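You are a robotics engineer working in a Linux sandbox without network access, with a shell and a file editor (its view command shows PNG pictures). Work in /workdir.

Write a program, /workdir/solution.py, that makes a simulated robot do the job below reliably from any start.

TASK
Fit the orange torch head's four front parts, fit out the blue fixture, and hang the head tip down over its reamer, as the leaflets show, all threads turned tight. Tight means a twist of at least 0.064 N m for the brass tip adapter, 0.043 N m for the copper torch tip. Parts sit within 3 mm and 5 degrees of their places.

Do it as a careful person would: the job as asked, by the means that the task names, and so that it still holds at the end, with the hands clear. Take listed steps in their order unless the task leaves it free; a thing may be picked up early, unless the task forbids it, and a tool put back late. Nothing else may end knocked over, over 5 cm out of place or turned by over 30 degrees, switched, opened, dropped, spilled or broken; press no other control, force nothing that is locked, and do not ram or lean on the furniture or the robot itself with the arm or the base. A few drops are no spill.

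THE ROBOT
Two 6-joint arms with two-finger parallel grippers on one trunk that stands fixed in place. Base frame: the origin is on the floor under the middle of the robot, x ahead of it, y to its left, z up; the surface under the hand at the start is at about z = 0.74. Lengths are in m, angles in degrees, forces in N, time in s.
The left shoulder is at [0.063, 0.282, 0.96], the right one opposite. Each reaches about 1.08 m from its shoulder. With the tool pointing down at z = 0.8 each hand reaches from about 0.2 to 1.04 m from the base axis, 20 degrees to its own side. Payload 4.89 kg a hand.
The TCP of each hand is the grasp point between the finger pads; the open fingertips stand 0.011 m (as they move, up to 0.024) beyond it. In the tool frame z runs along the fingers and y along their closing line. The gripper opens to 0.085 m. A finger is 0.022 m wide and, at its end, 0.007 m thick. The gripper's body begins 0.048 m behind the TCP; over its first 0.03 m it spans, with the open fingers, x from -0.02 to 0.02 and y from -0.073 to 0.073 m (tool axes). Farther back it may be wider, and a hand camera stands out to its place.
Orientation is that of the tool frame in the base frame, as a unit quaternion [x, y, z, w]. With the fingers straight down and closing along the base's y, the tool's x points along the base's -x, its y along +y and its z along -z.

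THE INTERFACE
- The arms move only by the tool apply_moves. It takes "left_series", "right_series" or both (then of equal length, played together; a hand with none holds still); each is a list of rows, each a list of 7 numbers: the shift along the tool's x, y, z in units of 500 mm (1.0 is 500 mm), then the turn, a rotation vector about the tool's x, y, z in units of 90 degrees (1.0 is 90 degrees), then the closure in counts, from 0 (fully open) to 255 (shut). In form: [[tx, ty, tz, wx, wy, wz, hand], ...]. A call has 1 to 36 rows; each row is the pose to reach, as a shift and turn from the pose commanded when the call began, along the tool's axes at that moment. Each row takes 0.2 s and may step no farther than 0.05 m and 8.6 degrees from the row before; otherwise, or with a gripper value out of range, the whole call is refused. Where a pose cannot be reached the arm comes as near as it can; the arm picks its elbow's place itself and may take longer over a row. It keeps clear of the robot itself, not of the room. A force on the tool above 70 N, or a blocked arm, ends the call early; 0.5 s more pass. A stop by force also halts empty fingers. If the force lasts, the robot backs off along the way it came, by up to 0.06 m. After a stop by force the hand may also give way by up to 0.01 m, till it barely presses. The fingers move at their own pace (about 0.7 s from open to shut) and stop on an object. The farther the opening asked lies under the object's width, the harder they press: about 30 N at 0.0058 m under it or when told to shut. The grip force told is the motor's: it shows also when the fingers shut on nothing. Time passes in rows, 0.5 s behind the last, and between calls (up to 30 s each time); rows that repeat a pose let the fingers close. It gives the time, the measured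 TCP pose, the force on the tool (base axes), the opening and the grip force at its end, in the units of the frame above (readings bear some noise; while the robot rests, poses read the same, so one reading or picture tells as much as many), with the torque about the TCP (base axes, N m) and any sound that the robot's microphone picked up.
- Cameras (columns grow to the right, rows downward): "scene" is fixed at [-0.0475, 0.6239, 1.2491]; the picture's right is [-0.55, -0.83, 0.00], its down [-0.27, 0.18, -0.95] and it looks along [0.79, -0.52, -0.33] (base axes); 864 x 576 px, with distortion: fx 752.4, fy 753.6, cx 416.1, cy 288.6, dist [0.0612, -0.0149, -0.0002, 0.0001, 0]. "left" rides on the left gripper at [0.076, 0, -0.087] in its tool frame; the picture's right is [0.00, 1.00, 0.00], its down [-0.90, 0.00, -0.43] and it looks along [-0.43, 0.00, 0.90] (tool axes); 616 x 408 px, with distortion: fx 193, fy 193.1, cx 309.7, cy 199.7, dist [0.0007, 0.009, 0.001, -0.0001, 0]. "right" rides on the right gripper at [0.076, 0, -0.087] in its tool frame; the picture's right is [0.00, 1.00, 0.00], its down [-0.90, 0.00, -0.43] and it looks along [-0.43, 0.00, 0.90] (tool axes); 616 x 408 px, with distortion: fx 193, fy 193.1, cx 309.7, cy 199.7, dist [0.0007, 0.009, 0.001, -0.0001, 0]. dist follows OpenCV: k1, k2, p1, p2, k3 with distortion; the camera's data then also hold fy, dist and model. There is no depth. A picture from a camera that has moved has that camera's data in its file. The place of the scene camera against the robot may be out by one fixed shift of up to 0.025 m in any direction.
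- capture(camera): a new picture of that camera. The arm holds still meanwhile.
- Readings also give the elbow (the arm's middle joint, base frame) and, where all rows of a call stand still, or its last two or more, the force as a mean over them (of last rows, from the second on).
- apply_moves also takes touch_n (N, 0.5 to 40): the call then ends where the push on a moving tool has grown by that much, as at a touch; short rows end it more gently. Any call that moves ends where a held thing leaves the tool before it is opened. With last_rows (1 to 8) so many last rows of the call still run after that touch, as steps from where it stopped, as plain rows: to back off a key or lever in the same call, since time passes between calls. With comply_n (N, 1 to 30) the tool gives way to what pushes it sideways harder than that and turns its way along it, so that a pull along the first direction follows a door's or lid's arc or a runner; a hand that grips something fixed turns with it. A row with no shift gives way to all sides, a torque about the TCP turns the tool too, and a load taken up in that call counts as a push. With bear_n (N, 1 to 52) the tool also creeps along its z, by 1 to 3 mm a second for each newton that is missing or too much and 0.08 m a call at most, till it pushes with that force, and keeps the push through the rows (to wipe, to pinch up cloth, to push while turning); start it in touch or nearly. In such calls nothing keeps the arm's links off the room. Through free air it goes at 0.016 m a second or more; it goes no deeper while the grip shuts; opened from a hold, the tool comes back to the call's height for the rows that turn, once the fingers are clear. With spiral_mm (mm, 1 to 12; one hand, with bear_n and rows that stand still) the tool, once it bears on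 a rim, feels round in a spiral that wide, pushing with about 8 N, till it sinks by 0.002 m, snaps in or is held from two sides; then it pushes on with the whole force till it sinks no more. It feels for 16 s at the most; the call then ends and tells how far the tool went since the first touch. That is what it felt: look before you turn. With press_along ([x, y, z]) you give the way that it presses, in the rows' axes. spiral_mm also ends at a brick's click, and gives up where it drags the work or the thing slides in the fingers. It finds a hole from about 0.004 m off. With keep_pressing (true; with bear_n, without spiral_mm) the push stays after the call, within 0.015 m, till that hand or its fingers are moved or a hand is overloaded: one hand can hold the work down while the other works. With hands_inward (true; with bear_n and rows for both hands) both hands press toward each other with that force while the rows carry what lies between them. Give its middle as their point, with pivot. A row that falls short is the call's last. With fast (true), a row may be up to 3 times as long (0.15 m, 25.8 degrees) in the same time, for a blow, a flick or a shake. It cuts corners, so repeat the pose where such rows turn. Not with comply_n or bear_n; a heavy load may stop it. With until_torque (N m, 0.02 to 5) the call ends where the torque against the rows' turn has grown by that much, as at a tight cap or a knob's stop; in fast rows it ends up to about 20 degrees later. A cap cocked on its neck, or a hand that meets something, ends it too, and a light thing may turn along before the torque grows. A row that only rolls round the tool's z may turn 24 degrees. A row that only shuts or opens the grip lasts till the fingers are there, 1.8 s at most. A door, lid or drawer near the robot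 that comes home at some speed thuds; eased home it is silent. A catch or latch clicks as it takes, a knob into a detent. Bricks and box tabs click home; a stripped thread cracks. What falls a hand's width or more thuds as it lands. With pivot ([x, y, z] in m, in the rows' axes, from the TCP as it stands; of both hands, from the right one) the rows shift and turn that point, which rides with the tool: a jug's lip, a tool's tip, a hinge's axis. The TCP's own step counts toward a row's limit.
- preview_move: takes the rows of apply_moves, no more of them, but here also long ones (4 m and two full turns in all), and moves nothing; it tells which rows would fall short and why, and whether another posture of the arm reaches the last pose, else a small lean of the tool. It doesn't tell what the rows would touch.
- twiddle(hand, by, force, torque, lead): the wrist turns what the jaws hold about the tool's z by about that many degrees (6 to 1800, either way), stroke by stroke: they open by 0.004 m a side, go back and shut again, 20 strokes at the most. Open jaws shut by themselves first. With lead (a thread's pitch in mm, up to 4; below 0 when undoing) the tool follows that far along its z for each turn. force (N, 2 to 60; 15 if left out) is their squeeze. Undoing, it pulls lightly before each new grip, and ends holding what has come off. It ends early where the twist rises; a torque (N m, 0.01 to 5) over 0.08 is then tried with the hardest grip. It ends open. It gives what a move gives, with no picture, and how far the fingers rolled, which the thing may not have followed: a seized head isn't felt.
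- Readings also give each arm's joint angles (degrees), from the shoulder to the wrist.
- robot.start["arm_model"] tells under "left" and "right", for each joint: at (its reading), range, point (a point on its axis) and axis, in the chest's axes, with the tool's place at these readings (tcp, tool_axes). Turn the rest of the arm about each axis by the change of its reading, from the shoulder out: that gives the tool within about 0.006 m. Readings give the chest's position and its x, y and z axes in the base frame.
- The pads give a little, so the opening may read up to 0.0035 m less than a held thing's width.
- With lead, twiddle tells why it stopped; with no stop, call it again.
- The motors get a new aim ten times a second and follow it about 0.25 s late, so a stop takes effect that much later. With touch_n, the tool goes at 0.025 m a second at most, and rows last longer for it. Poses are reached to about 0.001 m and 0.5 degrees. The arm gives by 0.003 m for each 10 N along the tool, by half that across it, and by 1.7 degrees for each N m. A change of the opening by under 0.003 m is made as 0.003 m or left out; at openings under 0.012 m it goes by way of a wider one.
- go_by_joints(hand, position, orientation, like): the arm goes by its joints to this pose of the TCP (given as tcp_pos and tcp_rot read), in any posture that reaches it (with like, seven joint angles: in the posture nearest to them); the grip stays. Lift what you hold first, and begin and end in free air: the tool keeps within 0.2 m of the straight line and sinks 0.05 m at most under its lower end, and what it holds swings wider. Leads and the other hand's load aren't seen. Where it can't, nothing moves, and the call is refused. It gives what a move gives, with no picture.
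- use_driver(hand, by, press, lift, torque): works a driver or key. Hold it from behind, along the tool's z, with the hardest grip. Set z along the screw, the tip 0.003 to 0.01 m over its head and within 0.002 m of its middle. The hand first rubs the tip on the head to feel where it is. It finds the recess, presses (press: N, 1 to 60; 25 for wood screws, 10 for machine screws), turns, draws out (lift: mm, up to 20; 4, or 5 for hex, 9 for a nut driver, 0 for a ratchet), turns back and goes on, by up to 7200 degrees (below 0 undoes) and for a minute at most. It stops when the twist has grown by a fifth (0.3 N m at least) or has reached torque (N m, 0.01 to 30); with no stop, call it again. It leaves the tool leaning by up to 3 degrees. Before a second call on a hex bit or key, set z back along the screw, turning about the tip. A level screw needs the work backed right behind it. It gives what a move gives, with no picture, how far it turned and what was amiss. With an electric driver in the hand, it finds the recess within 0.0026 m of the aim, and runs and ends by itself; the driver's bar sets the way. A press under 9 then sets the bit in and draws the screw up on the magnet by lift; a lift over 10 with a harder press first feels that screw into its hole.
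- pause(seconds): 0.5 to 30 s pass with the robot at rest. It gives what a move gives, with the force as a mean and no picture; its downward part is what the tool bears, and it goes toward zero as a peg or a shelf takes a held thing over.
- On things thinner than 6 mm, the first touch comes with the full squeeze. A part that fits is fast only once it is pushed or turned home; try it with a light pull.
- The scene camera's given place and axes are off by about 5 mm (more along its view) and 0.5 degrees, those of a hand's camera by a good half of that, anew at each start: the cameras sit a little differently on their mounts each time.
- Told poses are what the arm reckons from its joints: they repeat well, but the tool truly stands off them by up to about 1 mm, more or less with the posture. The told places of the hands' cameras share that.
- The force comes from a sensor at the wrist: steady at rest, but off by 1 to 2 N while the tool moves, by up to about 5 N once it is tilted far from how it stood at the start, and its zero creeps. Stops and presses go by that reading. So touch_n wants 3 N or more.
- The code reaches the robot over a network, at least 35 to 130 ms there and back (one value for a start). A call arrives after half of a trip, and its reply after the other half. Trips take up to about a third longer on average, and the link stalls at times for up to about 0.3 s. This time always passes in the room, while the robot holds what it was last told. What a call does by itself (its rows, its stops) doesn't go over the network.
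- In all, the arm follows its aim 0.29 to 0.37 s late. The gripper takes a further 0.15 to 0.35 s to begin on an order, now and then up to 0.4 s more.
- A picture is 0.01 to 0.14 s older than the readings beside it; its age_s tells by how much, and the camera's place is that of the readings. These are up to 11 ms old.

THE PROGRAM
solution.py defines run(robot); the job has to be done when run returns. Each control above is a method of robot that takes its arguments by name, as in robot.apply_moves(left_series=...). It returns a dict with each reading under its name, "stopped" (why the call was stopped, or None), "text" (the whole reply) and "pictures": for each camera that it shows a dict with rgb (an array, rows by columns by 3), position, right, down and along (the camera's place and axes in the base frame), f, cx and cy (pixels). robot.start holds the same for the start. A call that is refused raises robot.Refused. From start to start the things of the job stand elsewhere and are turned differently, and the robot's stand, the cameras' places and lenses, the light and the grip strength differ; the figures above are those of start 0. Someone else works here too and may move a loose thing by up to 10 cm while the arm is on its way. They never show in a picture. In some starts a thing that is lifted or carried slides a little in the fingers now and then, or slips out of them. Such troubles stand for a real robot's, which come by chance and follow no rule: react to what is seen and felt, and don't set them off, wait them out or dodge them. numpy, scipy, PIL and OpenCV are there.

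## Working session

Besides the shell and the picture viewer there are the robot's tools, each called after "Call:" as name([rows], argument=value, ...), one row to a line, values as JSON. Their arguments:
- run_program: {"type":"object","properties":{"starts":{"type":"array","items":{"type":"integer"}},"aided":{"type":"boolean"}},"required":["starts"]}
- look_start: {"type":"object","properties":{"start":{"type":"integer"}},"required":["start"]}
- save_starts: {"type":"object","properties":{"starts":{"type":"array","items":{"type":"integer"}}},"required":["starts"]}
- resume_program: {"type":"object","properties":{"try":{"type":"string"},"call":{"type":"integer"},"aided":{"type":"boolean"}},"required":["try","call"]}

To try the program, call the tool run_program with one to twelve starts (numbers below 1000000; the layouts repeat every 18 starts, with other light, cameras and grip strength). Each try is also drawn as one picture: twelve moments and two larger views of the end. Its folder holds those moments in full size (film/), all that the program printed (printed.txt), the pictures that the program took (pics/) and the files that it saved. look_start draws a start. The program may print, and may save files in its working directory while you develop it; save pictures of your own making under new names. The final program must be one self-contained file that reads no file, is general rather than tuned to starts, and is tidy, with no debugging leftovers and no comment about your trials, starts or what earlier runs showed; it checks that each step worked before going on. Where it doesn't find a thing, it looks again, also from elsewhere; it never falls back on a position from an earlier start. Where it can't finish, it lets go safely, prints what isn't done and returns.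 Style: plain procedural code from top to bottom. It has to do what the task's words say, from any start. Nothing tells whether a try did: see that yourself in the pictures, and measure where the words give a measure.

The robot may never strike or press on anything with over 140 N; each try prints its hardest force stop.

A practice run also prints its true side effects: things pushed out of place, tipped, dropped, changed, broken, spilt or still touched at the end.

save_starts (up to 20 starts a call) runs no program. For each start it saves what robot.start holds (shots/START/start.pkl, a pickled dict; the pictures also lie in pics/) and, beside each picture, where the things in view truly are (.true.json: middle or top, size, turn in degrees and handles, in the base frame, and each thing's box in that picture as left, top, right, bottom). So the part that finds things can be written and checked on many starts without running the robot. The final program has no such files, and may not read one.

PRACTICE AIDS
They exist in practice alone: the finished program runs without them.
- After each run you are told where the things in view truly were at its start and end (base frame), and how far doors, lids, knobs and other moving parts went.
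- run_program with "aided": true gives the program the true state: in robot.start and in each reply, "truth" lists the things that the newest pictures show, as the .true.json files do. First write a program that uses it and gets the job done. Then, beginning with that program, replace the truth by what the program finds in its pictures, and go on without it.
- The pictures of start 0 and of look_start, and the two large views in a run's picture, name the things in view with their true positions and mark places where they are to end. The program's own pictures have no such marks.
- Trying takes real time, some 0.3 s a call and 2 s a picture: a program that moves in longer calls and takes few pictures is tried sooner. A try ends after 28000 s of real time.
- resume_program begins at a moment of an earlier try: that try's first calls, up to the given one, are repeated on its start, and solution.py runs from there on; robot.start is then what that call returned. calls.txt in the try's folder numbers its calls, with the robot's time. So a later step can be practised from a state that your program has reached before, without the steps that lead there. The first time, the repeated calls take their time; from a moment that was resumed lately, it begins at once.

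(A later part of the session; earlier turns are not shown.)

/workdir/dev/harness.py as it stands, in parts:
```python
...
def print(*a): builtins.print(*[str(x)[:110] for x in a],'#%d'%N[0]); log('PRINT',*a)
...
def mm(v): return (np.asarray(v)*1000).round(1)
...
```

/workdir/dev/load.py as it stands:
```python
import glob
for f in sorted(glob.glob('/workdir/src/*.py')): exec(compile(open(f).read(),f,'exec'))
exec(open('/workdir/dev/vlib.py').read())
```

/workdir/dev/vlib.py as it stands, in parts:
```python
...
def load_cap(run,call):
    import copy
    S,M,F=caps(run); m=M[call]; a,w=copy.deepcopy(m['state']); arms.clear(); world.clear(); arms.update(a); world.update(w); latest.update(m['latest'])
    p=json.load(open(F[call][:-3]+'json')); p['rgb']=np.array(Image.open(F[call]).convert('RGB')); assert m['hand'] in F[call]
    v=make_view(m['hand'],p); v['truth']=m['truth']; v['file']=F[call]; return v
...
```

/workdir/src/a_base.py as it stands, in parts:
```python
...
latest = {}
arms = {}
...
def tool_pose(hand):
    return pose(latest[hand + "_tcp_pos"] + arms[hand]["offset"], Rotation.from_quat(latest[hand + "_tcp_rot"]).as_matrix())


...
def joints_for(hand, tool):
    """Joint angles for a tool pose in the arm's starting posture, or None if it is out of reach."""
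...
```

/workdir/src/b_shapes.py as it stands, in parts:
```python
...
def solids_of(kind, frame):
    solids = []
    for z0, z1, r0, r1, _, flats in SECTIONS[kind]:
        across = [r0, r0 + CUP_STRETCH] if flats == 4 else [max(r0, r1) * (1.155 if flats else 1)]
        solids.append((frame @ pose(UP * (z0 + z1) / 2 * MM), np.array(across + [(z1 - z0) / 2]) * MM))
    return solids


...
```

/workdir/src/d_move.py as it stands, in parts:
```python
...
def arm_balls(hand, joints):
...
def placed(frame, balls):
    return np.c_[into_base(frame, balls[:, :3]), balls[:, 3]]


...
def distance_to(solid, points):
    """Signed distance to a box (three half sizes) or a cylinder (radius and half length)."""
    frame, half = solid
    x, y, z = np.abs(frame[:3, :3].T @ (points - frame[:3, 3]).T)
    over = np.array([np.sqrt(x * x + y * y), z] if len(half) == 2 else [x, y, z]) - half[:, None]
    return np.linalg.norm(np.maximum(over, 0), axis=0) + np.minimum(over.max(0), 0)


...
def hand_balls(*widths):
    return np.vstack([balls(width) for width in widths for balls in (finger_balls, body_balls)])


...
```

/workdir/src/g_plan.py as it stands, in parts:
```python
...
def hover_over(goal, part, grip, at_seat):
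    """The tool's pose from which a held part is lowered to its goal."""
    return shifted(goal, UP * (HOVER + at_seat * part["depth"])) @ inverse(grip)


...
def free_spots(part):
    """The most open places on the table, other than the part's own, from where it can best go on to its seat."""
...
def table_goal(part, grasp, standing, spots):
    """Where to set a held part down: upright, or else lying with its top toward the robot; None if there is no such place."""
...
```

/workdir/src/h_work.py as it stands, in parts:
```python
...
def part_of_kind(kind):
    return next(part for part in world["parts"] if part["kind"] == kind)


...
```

Call:
run_program(starts=[25,27,28,34,35,37,20,30], aided=true)

```text
start 25: the program ran to its end; ended at 629 s after 207 calls; force stops 0; side effects: ts nozzle is still touched; picture: runs/020_start25/film.png
truly, at the start (base frame, m): reamer middle [0.697, 0.23, 0.752], turned 21.0 degrees; head rest middle [0.545, -0.33, 0.8], turned 79.0 degrees; small oil flask middle [0.455, -0.358, 0.786], turned -136.0 degrees; yellow spatter cup middle [0.647, -0.262, 0.757], turned 151.0 degrees; silver reserve nozzle middle [0.789, -0.04, 0.776], turned 81.0 degrees; silver reserve nozzle middle [0.731, -0.296, 0.776], turned 114.0 degrees; silver reserve nozzle middle [0.637, -0.445, 0.776], turned 121.0 degrees; orange torch head middle [0.625, 0.135, 0.853], turned -90.0 degrees; brass spray cup middle [0.432, -0.082, 0.753], turned -24.0 degrees; brass tip adapter middle [0.812, 0.207, 0.756], turned 97.0 degrees; white gas diffuser middle [0.502, 0.054, 0.751], turned -140.0 degrees; copper torch tip middle [0.68, 0.325, 0.766], turned -90.0 degrees; copper torch nozzle middle [0.513, 0.249, 0.776],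 turned -80.0 degrees; fixture leaflet middle [0.927, -0.323, 0.873], turned -98.0 degrees; torch head leaflet middle [0.96, 0.33, 0.873], turned -89.0 degrees
truly, at the end (base frame, m): reamer middle [0.697, 0.23, 0.752], turned 21.0 degrees; head rest middle [0.546, -0.33, 0.8], turned 79.0 degrees; small oil flask middle [0.455, -0.358, 0.786], turned -136.0 degrees; yellow spatter cup middle [0.647, -0.262, 0.757], turned 151.0 degrees; silver reserve nozzle middle [0.731, -0.296, 0.776], turned 114.0 degrees; orange torch head middle [0.625, 0.135, 0.853], turned -92.0 degrees; brass spray cup middle [0.432, -0.082, 0.753], turned -24.0 degrees; copper torch nozzle middle [0.452, 0.03, 0.871], turned 147.0 degrees
nozzle: HARNESS DROP #132
nozzle: stopped in row 10 (right hand): the arm was blocked (forearm on something outside); the commanded pose #157
nozzle: stopped in row 8 (right hand): the arm was blocked (forearm on something outside); the commanded pose  #163
nozzle: stopped in row 9 (right hand): the arm was blocked (forearm on something outside); the commanded pose  #169
nozzle: stopped in row 9 (right hand): the arm was blocked (forearm on something outside); the commanded pose  #175
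nozzle: stopped in row 10 (right hand): the arm was blocked (forearm on something outside); the commanded pose #181
nozzle: stopped in row 8 (right hand): the arm was blocked (forearm on something outside); the commanded pose  #187
nozzle: stopped in row 12 (right hand): the arm was blocked (forearm on something outside); the commanded pose #193
nozzle: stopped in row 9 (right hand): the arm was blocked (forearm on something outside); the commanded pose  #199
nozzle: stopped in row 10 (right hand): the arm was blocked (forearm on something outside); the commanded pose #205
GAVE UP the nozzle could not be fitted #205
   ~~~~~^^^^^^^^^^^^
  File "solution.py", line 1873, in keep_trying
    free_hands(robot)
    ~~~~~~~~~~^^^^^^^
  File "solution.py", line 1849, in free_hands
    set_down(robot, part)
    ~~~~~~~~^^^^^^^^^^^^^
  File "solution.py", line 1635, in set_down
    hand, spots = part["hand"], free_spots(part)
                                ~~~~~~~~~~^^^^^^
  File "solution.py", line 1446, in free_spots
    merits -= 0.1 * (np.linalg.norm((spots - origin)[:, :2], axis=1) < 0.03)
                                     ~~~~~~^~~~~~~~
TypeError: unsupported operand type(s) for -: 'float' and 'NoneType'

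start 27: the program ran to its end; ended at 1314 s after 513 calls; force stops 0; side effects: none; picture: runs/020_start27/film.png
truly, at the start (base frame, m): reamer middle [0.79, 0.221, 0.759], turned 129.0 degrees; head rest middle [0.888, -0.003, 0.8], turned -54.0 degrees; small oil flask middle [0.751, -0.278, 0.786], turned -110.0 degrees; yellow spatter cup middle [0.843, -0.271, 0.757], turned 0.0 degrees; silver reserve nozzle middle [0.629, 0.072, 0.776], turned 137.0 degrees; silver reserve nozzle middle [0.63, -0.159, 0.776], turned -119.0 degrees; silver reserve nozzle middle [0.613, -0.001, 0.776], turned 168.0 degrees; orange torch head middle [0.775, 0.135, 0.853], turned -90.0 degrees; brass spray cup middle [0.816, -0.326, 0.753], turned -98.0 degrees; brass tip adapter middle [0.567, 0.179, 0.756], turned 93.0 degrees; white gas diffuser middle [0.638, 0.196, 0.751], turned 5.0 degrees; copper torch tip middle [0.83, 0.325, 0.766], turned -90.0 degrees; copper torch nozzle middle [0.764, 0.457, 0.776], turned 82.0 degrees
truly, at the end (base frame, m): reamer middle [0.8, 0.015, 0.832], turned 84.0 degrees; head rest middle [0.8, 0.015, 0.87], turned -69.0 degrees; small oil flask middle [0.821, -0.15, 0.802], turned -18.0 degrees; yellow spatter cup middle [0.732, -0.152, 0.773], turned 90.0 degrees; silver reserve nozzle middle [0.715, -0.013, 0.792], turned -89.0 degrees; silver reserve nozzle middle [0.715, 0.045, 0.792], turned -134.0 degrees; silver reserve nozzle middle [0.714, -0.069, 0.792], turned 122.0 degrees; orange torch head middle [0.8, 0.015, 1.005], turned 3.0 degrees; brass spray cup middle [0.8, -0.062, 0.823], turned 44.0 degrees; copper torch nozzle middle [0.8, 0.015, 0.894], turned -165.0 degrees
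diffuser: HARNESS DROP #92
nozzle: HARNESS DROP #178
spray cup: HARNESS DROP #273
flask: HARNESS DROP #320
spatter cup: HARNESS DROP #374
reserve: HARNESS DROP #434
All done. #513

start 28: the program ran to its end; ended at 476 s after 191 calls; force stops 0; side effects: ts tip is still touched; picture: runs/020_start28/film.png
truly, at the start (base frame, m): reamer middle [0.735, 0.336, 0.759], turned -141.0 degrees; head rest middle [0.528, -0.229, 0.8], turned 93.0 degrees; small oil flask middle [0.848, 0.09, 0.786], turned 2.0 degrees; yellow spatter cup middle [0.589, -0.406, 0.757], turned 109.0 degrees; silver reserve nozzle middle [0.544, -0.059, 0.776], turned 99.0 degrees; silver reserve nozzle middle [0.79, -0.125, 0.776], turned 107.0 degrees; silver reserve nozzle middle [0.521, -0.429, 0.776], turned -6.0 degrees; orange torch head middle [0.675, 0.235, 0.853], turned -90.0 degrees; brass spray cup middle [0.656, -0.159, 0.753], turned 90.0 degrees; brass tip adapter middle [0.58, 0.334, 0.756], turned -83.0 degrees; white gas diffuser middle [0.561, 0.52, 0.751], turned -137.0 degrees; copper torch tip middle [0.73, 0.425, 0.766], turned -90.0 degrees; copper torch nozzle middle [0.805, 0.297, 0.776], turned -146.0 degrees; torch head leaflet middle [0.978, 0.452, 0.873], turned -98.0 degrees; fixture leaflet middle [0.975, -0.16, 0.873], turned -89.0 degrees
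truly, at the end (base frame, m): reamer middle [0.735, 0.336, 0.759], turned -141.0 degrees; head rest middle [0.528, -0.229, 0.8], turned 93.0 degrees; small oil flask middle [0.848, 0.09, 0.786], turned 2.0 degrees; yellow spatter cup middle [0.589, -0.406, 0.757], turned 109.0 degrees; silver reserve nozzle middle [0.544, -0.059, 0.776], turned 99.0 degrees; silver reserve nozzle middle [0.79, -0.125, 0.776], turned 107.0 degrees; silver reserve nozzle middle [0.521, -0.429, 0.776], turned -6.0 degrees; orange torch head middle [0.675, 0.235, 0.853], turned -92.0 degrees; brass spray cup middle [0.656, -0.159, 0.753], turned 90.0 degrees; brass tip adapter middle [0.675, 0.235, 0.958], turned -93.0 degrees; white gas diffuser middle [0.675, 0.235, 0.953], turned -140.0 degrees; copper torch tip middle [0.501, 0.041, 1.028], turned 149.0 degrees; copper torch nozzle middle [0.805, 0.297, 0.776], turned -146.0 degrees
adapter: HARNESS DROP #51
diffuser: HARNESS DROP #99
tip: HARNESS DROP #150
tip: it sits askew in the fingers #173
tip: there is no free spot for it #175
tip: there is no free spot for it #177
tip: there is no free spot for it #179
tip: there is no free spot for it #181
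tip: there is no free spot for it #183
tip: there is no free spot for it #185
tip: there is no free spot for it #187
tip: there is no free spot for it #189
GAVE UP the tip could not be fitted #189
   ~~~~~^^^^^^^^^^^^
  File "solution.py", line 1873, in keep_trying
    free_hands(robot)
    ~~~~~~~~~~^^^^^^^
  File "solution.py", line 1849, in free_hands
    set_down(robot, part)
    ~~~~~~~~^^^^^^^^^^^^^
  File "solution.py", line 1635, in set_down
    hand, spots = part["hand"], free_spots(part)
                                ~~~~~~~~~~^^^^^^
  File "solution.py", line 1446, in free_spots
    merits -= 0.1 * (np.linalg.norm((spots - origin)[:, :2], axis=1) < 0.03)
                                     ~~~~~~^~~~~~~~
TypeError: unsupported operand type(s) for -: 'float' and 'NoneType'

start 34: the program ran to its end; ended at 1309 s after 525 calls; force stops 0; side effects: none; picture: runs/020_start34/film.png
truly, at the start (base frame, m): reamer middle [0.797, 0.187, 0.759], turned 52.0 degrees; head rest middle [0.545, -0.296, 0.8], turned -10.0 degrees; small oil flask middle [0.778, -0.441, 0.786], turned -108.0 degrees; yellow spatter cup middle [0.548, -0.422, 0.757], turned 97.0 degrees; silver reserve nozzle middle [0.537, -0.491, 0.776], turned 146.0 degrees; silver reserve nozzle middle [0.58, -0.201, 0.776], turned -108.0 degrees; silver reserve nozzle middle [0.826, -0.279, 0.776], turned 137.0 degrees; orange torch head middle [0.725, 0.085, 0.853], turned -90.0 degrees; brass spray cup middle [0.627, -0.396, 0.753], turned -79.0 degrees; brass tip adapter middle [0.566, 0.034, 0.756], turned -113.0 degrees; white gas diffuser middle [0.652, 0.26, 0.751], turned -152.0 degrees; copper torch tip middle [0.78, 0.275, 0.766], turned -90.0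 degrees; copper torch nozzle middle [0.7, 0.417, 0.776], turned 43.0 degrees; fixture leaflet middle [1.005, -0.356, 0.873], turned -98.0 degrees
truly, at the end (base frame, m): reamer middle [0.75, -0.035, 0.832], turned 96.0 degrees; head rest middle [0.75, -0.036, 0.87], turned 4.0 degrees; small oil flask middle [0.772, -0.201, 0.802], turned 127.0 degrees; yellow spatter cup middle [0.682, -0.202, 0.773], turned 89.0 degrees; silver reserve nozzle middle [0.665, -0.119, 0.792], turned -169.0 degrees; silver reserve nozzle middle [0.664, -0.005, 0.792], turned -78.0 degrees; silver reserve nozzle middle [0.665, -0.062, 0.792], turned -152.0 degrees; orange torch head middle [0.749, -0.036, 1.005], turned -14.0 degrees; brass spray cup middle [0.75, -0.112, 0.823], turned -17.0 degrees; copper torch nozzle middle [0.749, -0.036, 0.894], turned 9.0 degrees
adapter: HARNESS DROP #54
tip: HARNESS DROP #129
nozzle: HARNESS DROP #203
nozzle: it sits askew in the fingers #225
spray cup: HARNESS DROP #300
flask: HARNESS DROP #346
reserve: HARNESS DROP #444
All done. #525

start 35: the program ran to its end; ended at 1163 s after 464 calls; force stops 0; side effects: none; picture: runs/020_start35/film.png
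truly, at the start (base frame, m): reamer middle [0.78, 0.199, 0.759], turned -13.0 degrees; head rest middle [0.823, -0.313, 0.8], turned -66.0 degrees; small oil flask middle [0.622, -0.474, 0.786], turned -5.0 degrees; yellow spatter cup middle [0.623, -0.301, 0.757], turned 28.0 degrees; silver reserve nozzle middle [0.715, -0.325, 0.776], turned 84.0 degrees; silver reserve nozzle middle [0.548, -0.052, 0.776], turned 177.0 degrees; silver reserve nozzle middle [0.598, -0.035, 0.776], turned -148.0 degrees; orange torch head middle [0.725, 0.135, 0.853], turned -90.0 degrees; brass spray cup middle [0.548, -0.32, 0.753], turned -132.0 degrees; brass tip adapter middle [0.888, 0.066, 0.756], turned 24.0 degrees; white gas diffuser middle [0.603, 0.049, 0.751], turned 0.0 degrees; copper torch tip middle [0.786, 0.365, 0.754], turned 0.0 degrees; copper torch nozzle middle [0.633, 0.257, 0.776], turned 114.0 degrees; torch head leaflet middle [0.99, 0.318, 0.873], turned -92.0 degrees
truly, at the end (base frame, m): reamer middle [0.75, 0.015, 0.832], turned -28.0 degrees; head rest middle [0.75, 0.015, 0.87], turned -42.0 degrees; small oil flask middle [0.771, -0.15, 0.802], turned 9.0 degrees; yellow spatter cup middle [0.681, -0.153, 0.773], turned -90.0 degrees; silver reserve nozzle middle [0.665, -0.069, 0.792], turned 129.0 degrees; silver reserve nozzle middle [0.665, -0.013, 0.792], turned -138.0 degrees; silver reserve nozzle middle [0.665, 0.045, 0.792], turned -162.0 degrees; orange torch head middle [0.751, 0.014, 1.005], turned -13.0 degrees; brass spray cup middle [0.75, -0.062, 0.823], turned -87.0 degrees; copper torch nozzle middle [0.751, 0.014, 0.894], turned -51.0 degrees
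diffuser: HARNESS DROP #92
tip: HARNESS DROP #140
nozzle: HARNESS DROP #191
rest: HARNESS DROP #271
spatter cup: HARNESS DROP #352
All done. #464

start 37: the program ran to its end; ended at 1379 s after 575 calls; force stops 0; side effects: ts nozzle was dropped, not set down; ts spare0 was dropped, not set down; ts rest was dropped, not set down; picture: runs/020_start37/film.png
truly, at the start (base frame, m): reamer middle [0.73, 0.275, 0.763], turned -90.0 degrees; head rest middle [0.578, -0.268, 0.8], turned -155.0 degrees; small oil flask middle [0.665, -0.278, 0.786], turned 146.0 degrees; yellow spatter cup middle [0.641, -0.518, 0.757], turned 178.0 degrees; silver reserve nozzle middle [0.803, -0.125, 0.776], turned 89.0 degrees; silver reserve nozzle middle [0.628, -0.393, 0.776], turned -90.0 degrees; silver reserve nozzle middle [0.508, -0.266, 0.776], turned 64.0 degrees; orange torch head middle [0.616, 0.334, 0.766], turned 161.0 degrees; brass spray cup middle [0.529, -0.148, 0.753], turned -155.0 degrees; brass tip adapter middle [0.531, 0.171, 0.756], turned 11.0 degrees; white gas diffuser middle [0.526, 0.331, 0.751], turned 173.0 degrees; copper torch tip middle [0.73, 0.325, 0.766], turned -90.0 degrees; copper torch nozzle middle [0.597, 0.385, 0.776], turned 89.0 degrees; torch head leaflet middle [0.95, 0.252, 0.873], turned -71.0 degrees
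truly, at the end (base frame, m): reamer middle [0.7, 0.015, 0.832], turned -29.0 degrees; head rest middle [0.7, 0.015, 0.87], turned -128.0 degrees; small oil flask middle [0.721, -0.15, 0.802], turned 161.0 degrees; yellow spatter cup middle [0.632, -0.151, 0.773], turned 90.0 degrees; silver reserve nozzle middle [0.615, 0.045, 0.792], turned 131.0 degrees; silver reserve nozzle middle [0.615, -0.012, 0.792], turned -100.0 degrees; silver reserve nozzle middle [0.615, -0.07, 0.792], turned 110.0 degrees; orange torch head middle [0.7, 0.014, 1.005], turned 108.0 degrees; brass spray cup middle [0.7, -0.062, 0.823], turned -110.0 degrees; copper torch nozzle middle [0.7, 0.014, 0.894], turned 47.0 degrees
diffuser: HARNESS DROP #108
tip: HARNESS DROP #161
tip: it is no longer where it was #176
nozzle: HARNESS DROP #236
rest: HARNESS DROP #306
spatter cup: HARNESS DROP #397
reserve: HARNESS DROP #451
reserve: HARNESS DROP #489
All done. #575

start 20: the program ran to its end; ended at 1305 s after 508 calls; force stops 0; side effects: none; picture: runs/020_start20/film.png
truly, at the start (base frame, m): reamer middle [0.785, 0.127, 0.753], turned -25.0 degrees; head rest middle [0.858, -0.44, 0.8], turned -8.0 degrees; small oil flask middle [0.899, -0.06, 0.786], turned -60.0 degrees; yellow spatter cup middle [0.868, -0.203, 0.757], turned -43.0 degrees; silver reserve nozzle middle [0.591, -0.388, 0.776], turned 67.0 degrees; silver reserve nozzle middle [0.686, -0.504, 0.776], turned -92.0 degrees; silver reserve nozzle middle [0.77, -0.446, 0.776], turned -48.0 degrees; orange torch head middle [0.725, 0.035, 0.853], turned -90.0 degrees; brass spray cup middle [0.59, -0.1, 0.753], turned -118.0 degrees; brass tip adapter middle [0.581, -0.189, 0.756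], turned -63.0 degrees; white gas diffuser middle [0.848, -0.001, 0.751], turned 6.0 degrees; copper torch tip middle [0.81, 0.15, 0.745], turned 11.0 degrees; copper torch nozzle middle [0.624, -0.008, 0.776], turned 140.0 degrees
truly, at the end (base frame, m): reamer middle [0.75, -0.085, 0.832], turned 116.0 degrees; head rest middle [0.75, -0.085, 0.87], turned 22.0 degrees; small oil flask middle [0.772, -0.25, 0.802], turned -60.0 degrees; yellow spatter cup middle [0.682, -0.252, 0.773], turned 90.0 degrees; silver reserve nozzle middle [0.664, -0.169, 0.792], turned 112.0 degrees; silver reserve nozzle middle [0.665, -0.055, 0.792], turned -77.0 degrees; silver reserve nozzle middle [0.664, -0.112, 0.792], turned -3.0 degrees; orange torch head middle [0.75, -0.086, 1.005], turned -13.0 degrees; brass spray cup middle [0.75, -0.162, 0.823], turned -73.0 degrees; copper torch nozzle middle [0.75, -0.086, 0.894], turned 93.0 degrees
adapter: HARNESS DROP #65
nozzle: HARNESS DROP #206
spatter cup: HARNESS DROP #363
All done. #508

start 30: the program ran to its end; ended at 851 s after 360 calls; force stops 0; side effects: none; picture: runs/020_start30/film.png
truly, at the start (base frame, m): reamer middle [0.821, 0.227, 0.752], turned 24.0 degrees; head rest middle [0.568, -0.106, 0.8], turned -55.0 degrees; small oil flask middle [0.828, -0.344, 0.786], turned 178.0 degrees; yellow spatter cup middle [0.617, -0.428, 0.757], turned 172.0 degrees; silver reserve nozzle middle [0.756, -0.293, 0.776], turned 147.0 degrees; silver reserve nozzle middle [0.666, -0.018, 0.776], turned 146.0 degrees; silver reserve nozzle middle [0.577, -0.234, 0.776], turned 54.0 degrees; orange torch head middle [0.775, 0.135, 0.853], turned -90.0 degrees; brass spray cup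 middle [0.698, -0.426, 0.753], turned -70.0 degrees; brass tip adapter middle [0.96, 0.05, 0.756], turned 154.0 degrees; white gas diffuser middle [0.891, 0.216, 0.751], turned 105.0 degrees; copper torch tip middle [0.809, 0.36, 0.754], turned 18.0 degrees; copper torch nozzle middle [0.608, 0.188, 0.776], turned 166.0 degrees
truly, at the end (base frame, m): reamer middle [0.535, 0.093, 0.759], turned 9.0 degrees; head rest middle [0.568, -0.106, 0.8], turned -55.0 degrees; small oil flask middle [0.828, -0.344, 0.786], turned 178.0 degrees; yellow spatter cup middle [0.617, -0.428, 0.757], turned 172.0 degrees; silver reserve nozzle middle [0.756, -0.293, 0.776], turned 147.0 degrees; silver reserve nozzle middle [0.666, -0.018, 0.776], turned 146.0 degrees; silver reserve nozzle middle [0.577, -0.234, 0.776], turned 54.0 degrees; orange torch head middle [0.775, 0.135, 0.853], turned -92.0 degrees; brass spray cup middle [0.698, -0.426, 0.753], turned -70.0 degrees; copper torch tip middle [0.775, 0.135, 0.982], turned 73.0 degrees; copper torch nozzle middle [0.775, 0.135, 0.964], turned -120.0 degrees
 get there #261
flask: the left arm could not get there #263
flask: the left arm could not get there #265
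flask: the left arm could not get there #267
flask: the left arm could not get there #269
GAVE UP the flask could not be fitted #269
spatter cup: the left arm could not get there #271
spatter cup: the left arm could not get there #273
spatter cup: the left arm could not get there #275
spatter cup: the left arm could not get there #277
spatter cup: the left arm could not get there #279
spatter cup: the left arm could not get there #281
spatter cup: the left arm could not get there #283
spatter cup: the left arm could not get there #285
spatter cup: the left arm could not get there #287
spatter cup: the left arm could not get there #289
GAVE UP the spatter cup could not be fitted #289
reserve: the left arm could not get there #291
reserve: the left arm could not get there #293
reserve: the left arm could not get there #295
reserve: the left arm could not get there #297
reserve: the left arm could not get there #299
reserve: the left arm could not get there #301
reserve: the left arm could not get there #303
reserve: the left arm could not get there #305
reserve: the left arm could not get there #307
reserve: the left arm could not get there #309
GAVE UP the reserve could not be fitted #309
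reserve: the left arm could not get there #311
reserve: the left arm could not get there #313
reserve: the left arm could not get there #315
reserve: the left arm could not get there #317
reserve: the left arm could not get there #319
reserve: the left arm could not get there #321
reserve: the left arm could not get there #323
reserve: the left arm could not get there #325
reserve: the left arm could not get there #327
reserve: the left arm could not get there #329
GAVE UP the reserve could not be fitted #329
reserve: the left arm could not get there #331
reserve: the left arm could not get there #333
reserve: the left arm could not get there #335
reserve: the left arm could not get there #337
reserve: the left arm could not get there #339
reserve: the left arm could not get there #341
reserve: the left arm could not get there #343
reserve: the left arm could not get there #345
reserve: the left arm could not get there #347
reserve: the left arm could not get there #349
GAVE UP the reserve could not be fitted #349
While clearing the hands: the left arm could not get there #351
Not done: reamer, rest, spray cup, flask, spatter cup, reserve, reserve, reserve, torch #360
```

```bash
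cd /workdir; python3 dev/brief.py '020*'
```

```text
== 020_start20: <SLOW sightings 22> insp reame insp tip | adapt#54 thud <adapter: HARNESS DROP> | adapt#66 insp adapt tw781 tw0 | diffu#108 p2 snap | tip#141 lay l c11 -0° pre0.27[0.8, -0.0, -0.3] slid0/-35° | tip#155 stand l c9 45° pre0.30[-1.5, -1.7, -0.3] | tip#171 tw802 tw1 | nozzl#196 thud <nozzle: HARNESS DROP> | nozzl#207 insp nozzl snap | reame#243 lay l c20 90° | reame#256 stand r c8 -45° | reame#270 | rest#286 | spray#303 snap | flask#323 stand r c2 20° | flask#336 | spatt#352 thud <spatter cup: HARNESS DROP> | spatt#364 insp spatt p6 z8 p6 | reser#432 pre0.31[-0.3, 0.8, 0.2] | reser#451 pre0.33[-0.6, 0.2, 0.8] | reser#469 | torch#486 inERR[-1.9, 0.5, -3.0] z-3 <All done.> <END real 1148>
== 020_start25: <SLOW sightings 16> insp reame | adapt#47 tw762 tw0 | diffu#75 snap | tip#97 tw789 tw1 | nozzl#122 thud <nozzle: HARNESS DROP> | nozzl#133 insp nozzl stand r c8 -75° !!blocked#157 <nozzle: the arm was blocked (forearm on something outside)> !!blocked#163 <nozzle: the arm was blocked (forearm on something outside)> inERR[2.8, 0.5, 0.1] !!blocked#169 <nozzle: the arm was blocked (forearm on something outside)> !!blocked#175 <nozzle: the arm was blocked (forearm on something outside)> !!blocked#181 <nozzle: the arm was blocked (forearm on something outside)> !!blocked#187 <nozzle: the arm was blocked (forearm on something outside)> !!blocked#193 <nozzle: the arm was blocked (forearm on something outside)> !!blocked#199 <nozzle: the arm was blocked (forearm on something outside)> !!blocked#205 <nozzle: the arm was blocked (forearm on something outside)> <GAVE UP the nozzle could not be fitted> <Traceback (most recent call last):> <TypeError: unsupported operand type(s) for -: 'float' and 'NoneType'> <END real 623>
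== 020_start27: <SLOW sightings 23> insp reame insp tip | adapt#53 tw770 tw0 | diffu#80 <diffuser: HARNESS DROP> | diffu#93 insp diffu stand l c8 60° | diffu#120 snap | tip#142 tw788 tw1 | nozzl#168 <nozzle: HARNESS DROP> | nozzl#179 insp nozzl snap | reame#213 | rest#229 stand r c2 20° | rest#244 | spray#260 <spray cup: HARNESS DROP> | spray#274 insp spray snap | flask#307 thud <flask: HARNESS DROP> | flask#321 insp flask stand r c14 60° | flask#346 | spatt#364 thud <spatter cup: HARNESS DROP> | spatt#375 insp spatt p2 | reser#406 | reser#424 <reserve: HARNESS DROP> | reser#435 insp reser stand l c6 -75° | reser#460 | reser#476 | torch#492 <All done.> <END real 1211>
== 020_start28: | adapt#41 <adapter: HARNESS DROP> | adapt#52 insp adapt tw771 tw0 | diffu#89 thud <diffuser: HARNESS DROP> | diffu#100 insp diffu snap | tip#138 thud <tip: HARNESS DROP> | tip#151 insp tip stand l c8 -45° slid6/2° inERR[-0.6, -1.4, 7.3] <tip: it sits askew in the fingers> <tip: there is no free spot for it> <tip: there is no free spot for it> <tip: there is no free spot for it> <tip: there is no free spot for it> <tip: there is no free spot for it> <tip: there is no free spot for it> <tip: there is no free spot for it> <tip: there is no free spot for it> <GAVE UP the tip could not be fitted> <Traceback (most recent call last):> <TypeError: unsupported operand type(s) for -: 'float' and 'NoneType'> <END real 464>
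== 020_start30: <SLOW sightings 20> insp reame insp tip | adapt#53 stand r c5 -30° slid4/-5° | adapt#71 tw763 tw1 | diffu#100 snap | tip#123 seat l c6 -0° tw783 tw1 | nozzl#152 snap | reame#182 stand l c14 -75° !!out of reach#191 <reamer: the left arm could not get there> !!out of reach#193 <reamer: the left arm could not get there> !!out of reach#195 <reamer: the left arm could not get there> !!out of reach#197 <reamer: the left arm could not get there> !!out of reach#199 <reamer: the left arm could not get there> !!out of reach#201 <reamer: the left arm could not get there> !!out of reach#203 <reamer: the left arm could not get there> !!out of reach#205 <reamer: the left arm could not get there> !!out of reach#207 <reamer: the left arm could not get there> !!out of reach#209 <reamer: the left arm could not get there> <GAVE UP the reamer could not be fitted> !!out of reach#211 <rest: the left arm could not get there> !!out of reach#213 <rest: the left arm could not get there> !!out of reach#215 <rest: the left arm could not get there> !!out of reach#217 <rest: the left arm could not get there> !!out of reach#219 <rest: the left arm could not get there> !!out of reach#221 <rest: the left arm could not get there> !!out of reach#223 <rest: the left arm could not get there> !!out of reach#225 <rest: the left arm could not get there> !!out of reach#227 <rest: the left arm could not get there> !!out of reach#229 <rest: the left arm could not get there> <GAVE UP the rest could not be fitted> !!out of reach#231 <spray cup: the left arm could not get there> !!out of reach#233 <spray cup: the left arm could not get there> !!out of reach#235 <spray cup: the left arm could not get there> !!out of reach#237 <spray cup: the left arm could not get there> !!out of reach#239 <spray cup: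 the left arm could not get there> !!out of reach#241 <spray cup: the left arm could not get there> !!out of reach#243 <spray cup: the left arm could not get there> !!out of reach#245 <spray cup: the left arm could not get there> !!out of reach#247 <spray cup: the left arm could not get there> !!out of reach#249 <spray cup: the left arm could not get there> <GAVE UP the spray cup could not be fitted> !!out of reach#251 <flask: the left arm could not get there> !!out of reach#253 <flask: the left arm could not get there> !!out of reach#255 <flask: the left arm could not get there> !!out of reach#257 <flask: the left arm could not get there> !!out of reach#259 <flask: the left arm could not get there> !!out of reach#261 <flask: the left arm could not get there> !!out of reach#263 <flask: the left arm could not get there> !!out of reach#265 <flask: the left arm could not get there> !!out of reach#267 <flask: the left arm could not get there> !!out of reach#269 <flask: the left arm could not get there> <GAVE UP the flask could not be fitted> !!out of reach#271 <spatter cup: the left arm could not get there> !!out of reach#273 <spatter cup: the left arm could not get there> !!out of reach#275 <spatter cup: the left arm could not get there> !!out of reach#277 <spatter cup: the left arm could not get there> !!out of reach#279 <spatter cup: the left arm could not get there> !!out of reach#281 <spatter cup: the left arm could not get there> !!out of reach#283 <spatter cup: the left arm could not get there> !!out of reach#285 <spatter cup: the left arm could not get there> !!out of reach#287 <spatter cup: the left arm could not get there> !!out of reach#289 <spatter cup: the left arm could not get there> <GAVE UP the spatter cup could not be fitted> !!out of reach#291 <reserve: the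 left arm could not get there> !!out of reach#293 <reserve: the left arm could not get there> !!out of reach#295 <reserve: the left arm could not get there> !!out of reach#297 <reserve: the left arm could not get there> !!out of reach#299 <reserve: the left arm could not get there> !!out of reach#301 <reserve: the left arm could not get there> !!out of reach#303 <reserve: the left arm could not get there> !!out of reach#305 <reserve: the left arm could not get there> !!out of reach#307 <reserve: the left arm could not get there> !!out of reach#309 <reserve: the left arm could not get there> <GAVE UP the reserve could not be fitted> !!out of reach#311 <reserve: the left arm could not get there> !!out of reach#313 <reserve: the left arm could not get there> !!out of reach#315 <reserve: the left arm could not get there> !!out of reach#317 <reserve: the left arm could not get there> !!out of reach#319 <reserve: the left arm could not get there> !!out of reach#321 <reserve: the left arm could not get there> !!out of reach#323 <reserve: the left arm could not get there> !!out of reach#325 <reserve: the left arm could not get there> !!out of reach#327 <reserve: the left arm could not get there> !!out of reach#329 <reserve: the left arm could not get there> <GAVE UP the reserve could not be fitted> !!out of reach#331 <reserve: the left arm could not get there> !!out of reach#333 <reserve: the left arm could not get there> !!out of reach#335 <reserve: the left arm could not get there> !!out of reach#337 <reserve: the left arm could not get there> !!out of reach#339 <reserve: the left arm could not get there> !!out of reach#341 <reserve: the left arm could not get there> !!out of reach#343 <reserve: the left arm could not get there> !!out of reach#345 <reserve: the left arm could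 not get there> !!out of reach#347 <reserve: the left arm could not get there> !!out of reach#349 <reserve: the left arm could not get there> <GAVE UP the reserve could not be fitted> !!out of reach#351 <While clearing the hands: the left arm could not get there> <Not done: reamer, rest, spray cup, flask, spatter cup, reserve, reserv> <END real 786>
== 020_start34: | adapt#41 thud <adapter: HARNESS DROP> | adapt#55 insp adapt tw769 tw0 | diffu#93 z3 snap | tip#116 thud <tip: HARNESS DROP> | tip#130 insp tip lay l c11 -90° pre0.29[0.0, 0.3, -1.1] | tip#156 stand l c8 -45° | tip#169 tw781 tw8 | nozzl#193 <nozzle: HARNESS DROP> | nozzl#204 insp nozzl stand l c9 60° <nozzle: it sits askew in the fingers> | nozzl#233 snap | reame#258 | rest#273 | spray#290 thud <spray cup: HARNESS DROP> | spray#301 insp spray snap | flask#336 thud <flask: HARNESS DROP> | flask#347 insp flask stand r c6 60° | flask#372 | spatt#390 p3 | reser#412 | reser#433 thud <reserve: HARNESS DROP> | reser#445 insp reser stand r c8 -75° | reser#470 | reser#487 | torch#504 <All done.> <END real 1141>
== 020_start35: insp spray insp tip | adapt#55 tw772 tw0 | diffu#82 thud <diffuser: HARNESS DROP> | diffu#93 insp diffu snap | tip#130 <tip: HARNESS DROP> | tip#141 insp tip tw762 tw1 | nozzl#180 <nozzle: HARNESS DROP> | nozzl#192 insp nozzl stand l c9 -75° | nozzl#218 snap | reame#242 | rest#259 <rest: HARNESS DROP> | rest#272 insp rest | spray#300 snap | flask#320 | spatt#341 thud <spatter cup: HARNESS DROP> | spatt#353 insp spatt p2 | reser#383 pre0.33[1.2, 0.2, 0.5] seated0.49 | reser#402 | reser#417 pre0.33[1.0, 0.4, 0.5] | torch#439 <All done.> <END real 1035>
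== 020_start37: insp head | head#47 seat l c8 55° p3 seated0.53 | adapt#71 tw771 tw0 | diffu#95 <diffuser: HARNESS DROP> | diffu#109 insp diffu p2 snap | tip#149 <tip: HARNESS DROP> | tip#162 insp tip[0.5, 1.3, 8.4] pre0.01[0.9, -1.3, 8.4] <tip: it is no longer where it was> | tip#176 insp tip stand l c9 -60° pre0.39[-0.9, 2.7, -1.0] | tip#201 tw763 tw1 | nozzl#226 thud <nozzle: HARNESS DROP> | nozzl#237 insp nozzl snap | reame#275 slid2/-0° | rest#295 thud <rest: HARNESS DROP> | rest#307 insp rest | spray#338 snap | flask#366 | spatt#385 <spatter cup: HARNESS DROP> | spatt#398 insp spatt p5 | reser#441 thud <reserve: HARNESS DROP> | reser#452 insp reser | reser#479 pre0.34[0.4, 0.3, 0.0] thud <reserve: HARNESS DROP> | reser#490 insp reser[-3.3, 0.1, -0.5] stand r c8 -75° | reser#516 | reser#533 | torch#553 <All done.> <END real 1247>
```

```bash
cd /workdir && grep -A14 "grasp nozzle stand" runs/020_start25/log.txt | cut -c1-260; echo; grep -A14 "grasp reamer stand" runs/020_start30/log.txt | cut -c1-260; echo;  grep -A14 "grasp tip stand" runs/020_start28/log.txt | cut -c1-220; grep -B3 "PRINT nozzle: it sits" runs/020_start34/log.txt | cut -c1-220
```

```text
  grasp nozzle stand right cost 8.5 room 0.02 [-34.8  -0.   25.3] lean -75.0 side -0.0
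   #146 t502  l n17 [0.3985, 0.5187, 1.1205] F[0.1, 0.1, 0.0] w14.0 g0 
   #147 t510  r n33 [0.5149, 0.1833, 0.8244] F[1.0, 0.0, 0.6] w47.2 g0 
   #148 capture right
  pregrasp nozzle like 0.61 moved [1.3 0.9 0. ] [515.2 203.3 753.3] tilt 90.0 az -88 ERR [ 1.2  1.3 -0.7] true tilt 90
   #149 t512  r n3 [0.5157, 0.1885, 0.8046] F[0.9, -0.1, 0.6] w47.2 g0 
   #150 t515 {'touch_n': 6} r n10 [0.5153, 0.1978, 0.7689] F[0.5, 0.1, 0.3] w47.2 g0 
   #151 t516  r n1 [0.5153, 0.1978, 0.7689] F[0.8, -0.2, 0.4] w26.8 g45 
   #152 capture right
   #153 t518  r n6 [0.5151, 0.1981, 0.8036] F[0.7, 0.3, -1.4] w26.8 g44 
   #154 t525  r n28 [0.4576, 0.0167, 0.8097] F[3.6, 0.0, -1.8] w26.8 g45 
   #155 capture right
  inhand nozzle [-35.5   0.1  24.8] lean -75.3 side 0.0 -> [-35.9   0.4  24.8] lean -75.2 side 0.1 shares 0.77 0.78 [450.7  30.6 804.8] tilt 0.4 az -87 ERR [ 1.7  0.6 -0.2] true tilt 0
   #156 t528 {'touch_n': 5} r n8 [0.4575, 0.0164, 0.788] F[3.9, 0.1, -1.6] w26.8 g45 the right forearm leant on something, up to 23 N
   #157 t530 {'touch_n': 3} r n16 [0.4613, 0.0169, 0.7875] F[4.0, 0.3, -1.7] w26.8 g45 the right forearm leant on something, up to 81 N | hardest press of base, trunk or arm so far: 81 N | stops so far: 1 | stopped in row 10 (right hand): the arm was blocked (

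  grasp reamer stand left cost 13.7 room 0.012 [-15.2  -0.   20.2] lean -75.0 side 0.0
   #183 t594  l n27 [0.8142, 0.2416, 0.8173] F[0.6, -0.4, -1.6] w36.9 g0 
   #184 capture left
  pregrasp reamer like 0.46 moved [ 0.4 -0.1 -0. ] [821.  227.7 752.8] tilt 90.0 az 115 ERR [0.  0.7 0.8] true tilt 90
   #185 t596  l n3 [0.8183, 0.236, 0.7984] F[0.4, -0.9, -1.0] w36.9 g0 
   #186 t596 {'touch_n': 8} l n1 [0.8169, 0.236, 0.7983] F[0.7, -0.7, -1.2] w36.9 g0 
   #187 t599 {'touch_n': 6} l n8 [0.8199, 0.229, 0.7678] F[0.7, -0.5, -1.1] w36.9 g0 
   #188 t600  l n1 [0.8199, 0.229, 0.7679] F[0.7, -0.8, -0.9] w24.3 g33 
   #189 capture left
   #190 t602  l n6 [0.8203, 0.2291, 0.803] F[0.7, -0.6, -2.1] w24.3 g32 
   #191 t607  l n23 [0.5255, 0.0837, 0.88] F[1.8, -0.9, 1.6] w24.3 g32 left hand out of reach, approached as far as the arm can: row 18 (row 18: the arm would meet the robot's body; short by 0.003 m and 1.0 degrees)
PRINT reamer: the left arm could not get there
   #192 t608 pause{'seconds': 1.0} l n0 [0.5257, 0.0838, 0.88] F[1.7, -1.0, 1.6] w24.3 g32 
   #193 t609  l n5 [0.5257, 0.0839, 0.8832] F[1.7, -1.0, 1.3] w24.3 g32 left hand out of reach, approached as far as the arm can: row 1 (row 1: the arm would meet the robot's body; short by 0.003 m and 0.0 degrees)
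PRINT reamer: the left arm could not get there

  grasp tip stand left cost 7.6 room 0.02 [-4.4  0.  34.9] lean -45.0 side 0.0
   #164 t428  l n29 [0.7149, 0.5796, 0.8015] F[0.3, 0.1, 1.5] w30.0 g0 
   #165 capture left
  pregrasp tip like 0.40 moved [0.  0.3 0. ] [754.7 551.6 745.1] tilt 90.0 az 145 ERR [0.7 0.6 0.1] true tilt 90
   #166 t429  l n3 [0.7266, 0.571, 0.7878] F[0.1, 0.5, 1.2] w30.0 g0 
   #167 t432 {'touch_n': 6} l n8 [0.7435, 0.5593, 0.7664] F[0.4, 0.4, 1.2] w30.0 g0 
   #168 t433  l n1 [0.7434, 0.5593, 0.7664] F[0.3, 0.6, 1.1] w10.9 g27 
   #169 capture left
   #170 t435  l n6 [0.7433, 0.5592, 0.8013] F[0.5, 0.5, 0.4] w10.9 g27 
   #171 t444  l n36 [0.4914, 0.0225, 0.8348] F[-0.7, -1.2, -0.7] w10.9 g27 
   #172 t444  l n1 [0.4902, 0.0227, 0.7982] F[-0.5, -0.9, -0.6] w10.9 g27 
   #173 capture left
  inhand tip [-5.4 -0.  34.4] lean -45.1 side 0.0 -> [-0.2  0.4 28.7] lean -43.5 side 0.1 shares 0.53 0.77 [500.4  39.6 792.3] tilt 1.6 az -115 ERR [-0.6 -1.4  7.3] true tilt 0
PRINT tip: it sits askew in the fingers
   #174 t446 pause{'seconds': 1.0} l n0 [0.4903, 0.0227, 0.7983] F[-0.6, -1.1, -0.5] w10.9 g27 
   #224 t632  l n25 [0.5383, 0.0051, 0.8146] F[0.2, 0.6, -0.5] w26.7 g28 
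   #225 capture left
  inhand nozzle [31.3 -0.1 34.6] lean 60.1 side 0.0 -> [31.  -0.2 34.3] lean 60.2 side 0.0 shares 0.56 0.71 [549.1  -4.3 806.6] tilt 0.3 az -50 ERR [-0.9  0.7 -0.4] true tilt 0
PRINT nozzle: it sits askew in the fingers
```

View /workdir/runs/020_start25/film.png

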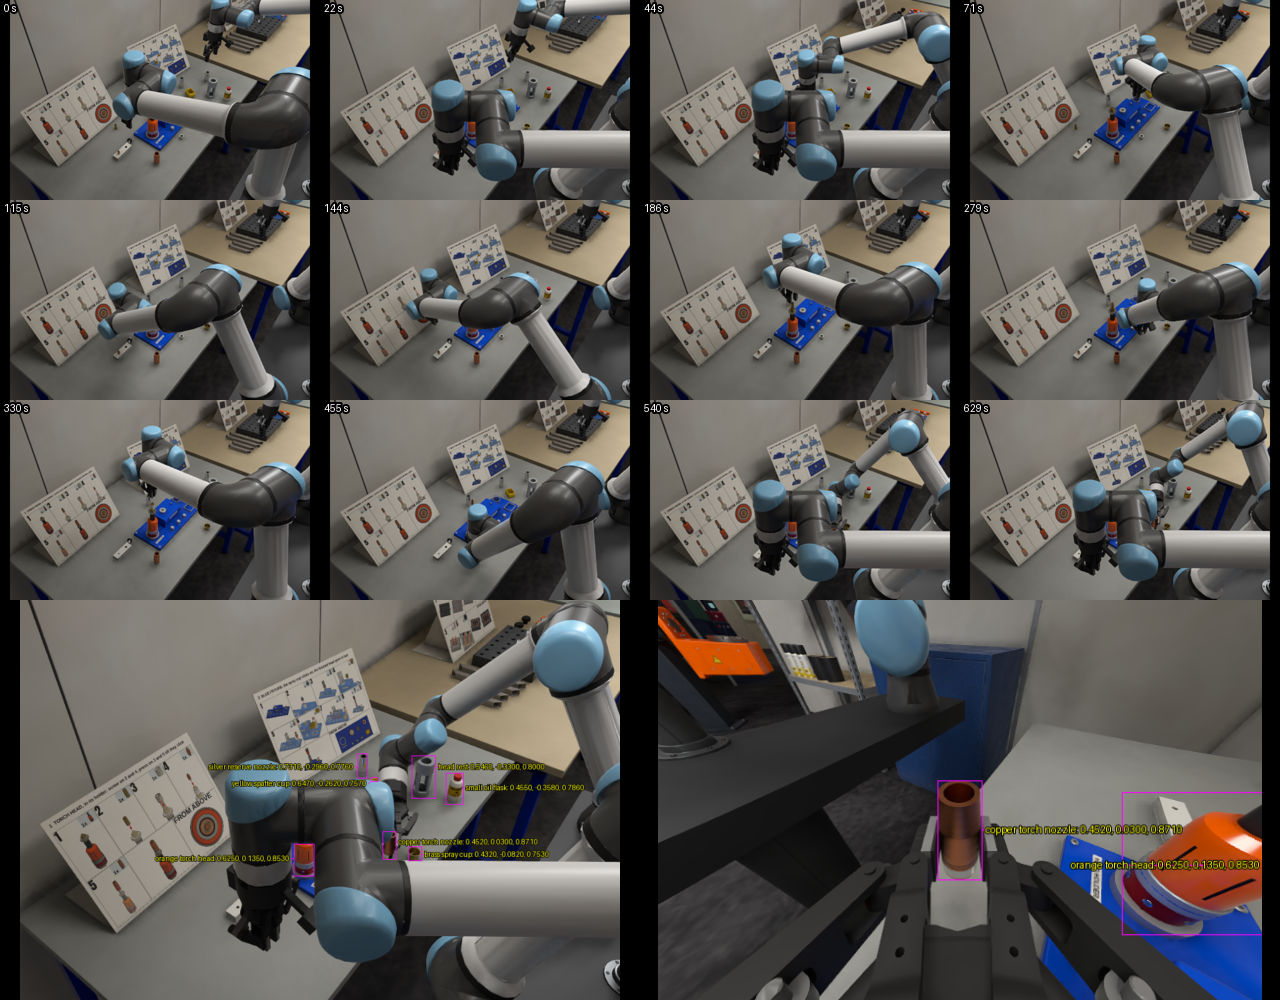

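```bash
cd /workdir && cat > /tmp/a1.py <<'E'
exec(open('/workdir/dev/load.py').read())
v=load_cap('020_start25',155); h='right'; T=tool_pose(h); T[2,3]=.790; j=joints_for(h,T); print(j,latest['right_joint angles'])
A=arm_balls(h,j); rest=part_of_kind('rest'); print(rest['frame'][:3,3])
for b in A[-16:]: print(mm(b),mm(min(distance_to(s,b[None,:3])[0] for s in solids_of('rest',rest['frame']))-b[3]))
print(arms[h]['points'],arms[h]['axes'])
v=load_cap('020_start30',189); h='left'; p=arms[h]['load']; g=table_goal(p,p,True,free_spots(p)); T=hover_over(g,p,p['grip'],False); print(mm(T[:3,3])); T[:3,3]=[.5257,.0839,.8832]; j=joints_for(h,T); print(j); print(mm(arm_balls(h,j))); print(mm(placed(T,hand_balls(.024))[-11:]))
E
python3 /tmp/a1.py; grep -A1 -E "^(191|193)" runs/020_start30/calls.txt | cut -c1-300 | head
```

```text
[ 10.7912  43.4447 106.6296  98.121   23.793   35.3578] [10.7, 41.0, 0.0, 106.8, 95.7, 23.9, 35.1]
[ 0.5455 -0.3295  0.7399]
[ 468.1 -335.2 1052.4   48. ] 151.3
[ 485.6 -331.9 1021.5   48. ] 117.2
[ 503.  -328.6  990.7   48. ] 83.8
[ 520.5 -325.2  959.8   48. ] 51.9
[ 538.  -321.9  928.9   48. ] 21.0
[ 541.7 -341.6  928.9   47. ] 22.0
[ 536.2 -312.7  928.9   47. ] 22.0
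[ 530.7 -283.8  928.9   47. ] 25.4
[ 525.2 -254.9  928.9   47. ] 39.0
[ 519.7 -226.1  928.9   47. ] 59.2
[ 514.2 -197.2  928.9   47. ] 82.9
[ 502.1 -199.5  944.6   47. ] 92.7
[ 520.3 -196.   921.    47. ] 78.8
[ 538.4 -192.6  897.4   47. ] 70.4
[ 556.6 -189.1  873.8   47. ] 68.8
[ 574.7 -185.7  850.2   47. ] 73.9
[[ 0.0601 -0.4201  0.96  ]
 [ 0.0643 -0.2822  0.96  ]
 [ 0.0893 -0.414   1.384 ]
 [ 0.464  -0.4253  1.2697]
 [ 0.4679 -0.2984  1.2697]
 [ 0.5679 -0.3011  1.1697]] [[ 0.      0.      1.    ]
 [ 0.0303  0.9995  0.    ]
 [ 0.0303  0.9995  0.    ]
 [-0.0303 -0.9995  0.    ]
 [-0.9995  0.0303 -0.0004]
 [ 0.0005  0.0035 -1.    ]]
[573.5  34.9 790.3]
[  45.7723   42.3559  112.618   170.4841  164.4755 -106.0673]
[[ -39.1  323.8  960.    62. ]
 [ -10.5  294.4 1004.9   62. ]
 [  18.   265.1 1049.7   62. ]
 [  46.5  235.8 1094.6   62. ]
 [  75.1  206.5 1139.5   62. ]
 [ 103.6  177.2 1184.3   62. ]
 [ 132.2  147.9 1229.2   62. ]
 [ 160.7  118.6 1274.    62. ]
 [ 160.7  118.6 1274.    65. ]
 [ 207.6  164.3 1274.    65. ]
 [ 254.5  210.  1274.    65. ]
 [ 254.5  210.  1274.    48. ]
 [ 265.1  199.2 1241.8   48. ]
 [ 275.6  188.4 1209.5   48. ]
 [ 286.1  177.6 1177.2   48. ]
 [ 296.6  166.8 1144.9   48. ]
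 [ 307.1  156.  1112.6   48. ]
 [ 317.7  145.2 1080.3   48. ]
 [ 328.2  134.4 1048.    48. ]
 [ 338.7  123.6 1015.7   48. ]
 [ 349.2  112.8  983.5   48. ]
 [ 359.7  102.1  951.2   48. ]
 [ 370.3   91.3  918.9   48. ]
 [ 384.6  105.2  918.9   47. ]
 [ 363.5   84.7  918.9   47. ]
 [ 342.5   64.2  918.9   47. ]
 [ 321.4   43.7  918.9   47. ]
 [ 300.3   23.1  918.9   47. ]
 [ 279.3    2.6  918.8   47. ]
 [ 265.9   16.4  913.5   47. ]
 [ 286.    -4.3  921.6   47. ]
 [ 306.2  -25.   929.6   47. ]
 [ 326.4  -45.7  937.6   47. ]
 [ 346.5  -66.4  945.6   47. ]]
[[448.   18.7 910.3  44. ]
 [431.6   4.9 916.   44. ]
 [415.2  -8.8 921.7  44. ]
 [398.8 -22.6 927.4  44. ]
 [382.4 -36.3 933.1  44. ]
 [366.  -50.1 938.8  44. ]
 [349.7 -63.8 944.5  44. ]
 [333.3 -77.6 950.3  44. ]
 [467.9  35.4 988.2  32. ]
 [438.4  10.6 960.2  22. ]
 [449.7  20.1 976.9  22. ]]
191 606.9 s apply_moves
192 608.4 s pause
193 609.4 s apply_moves
194 610.9 s pause
```

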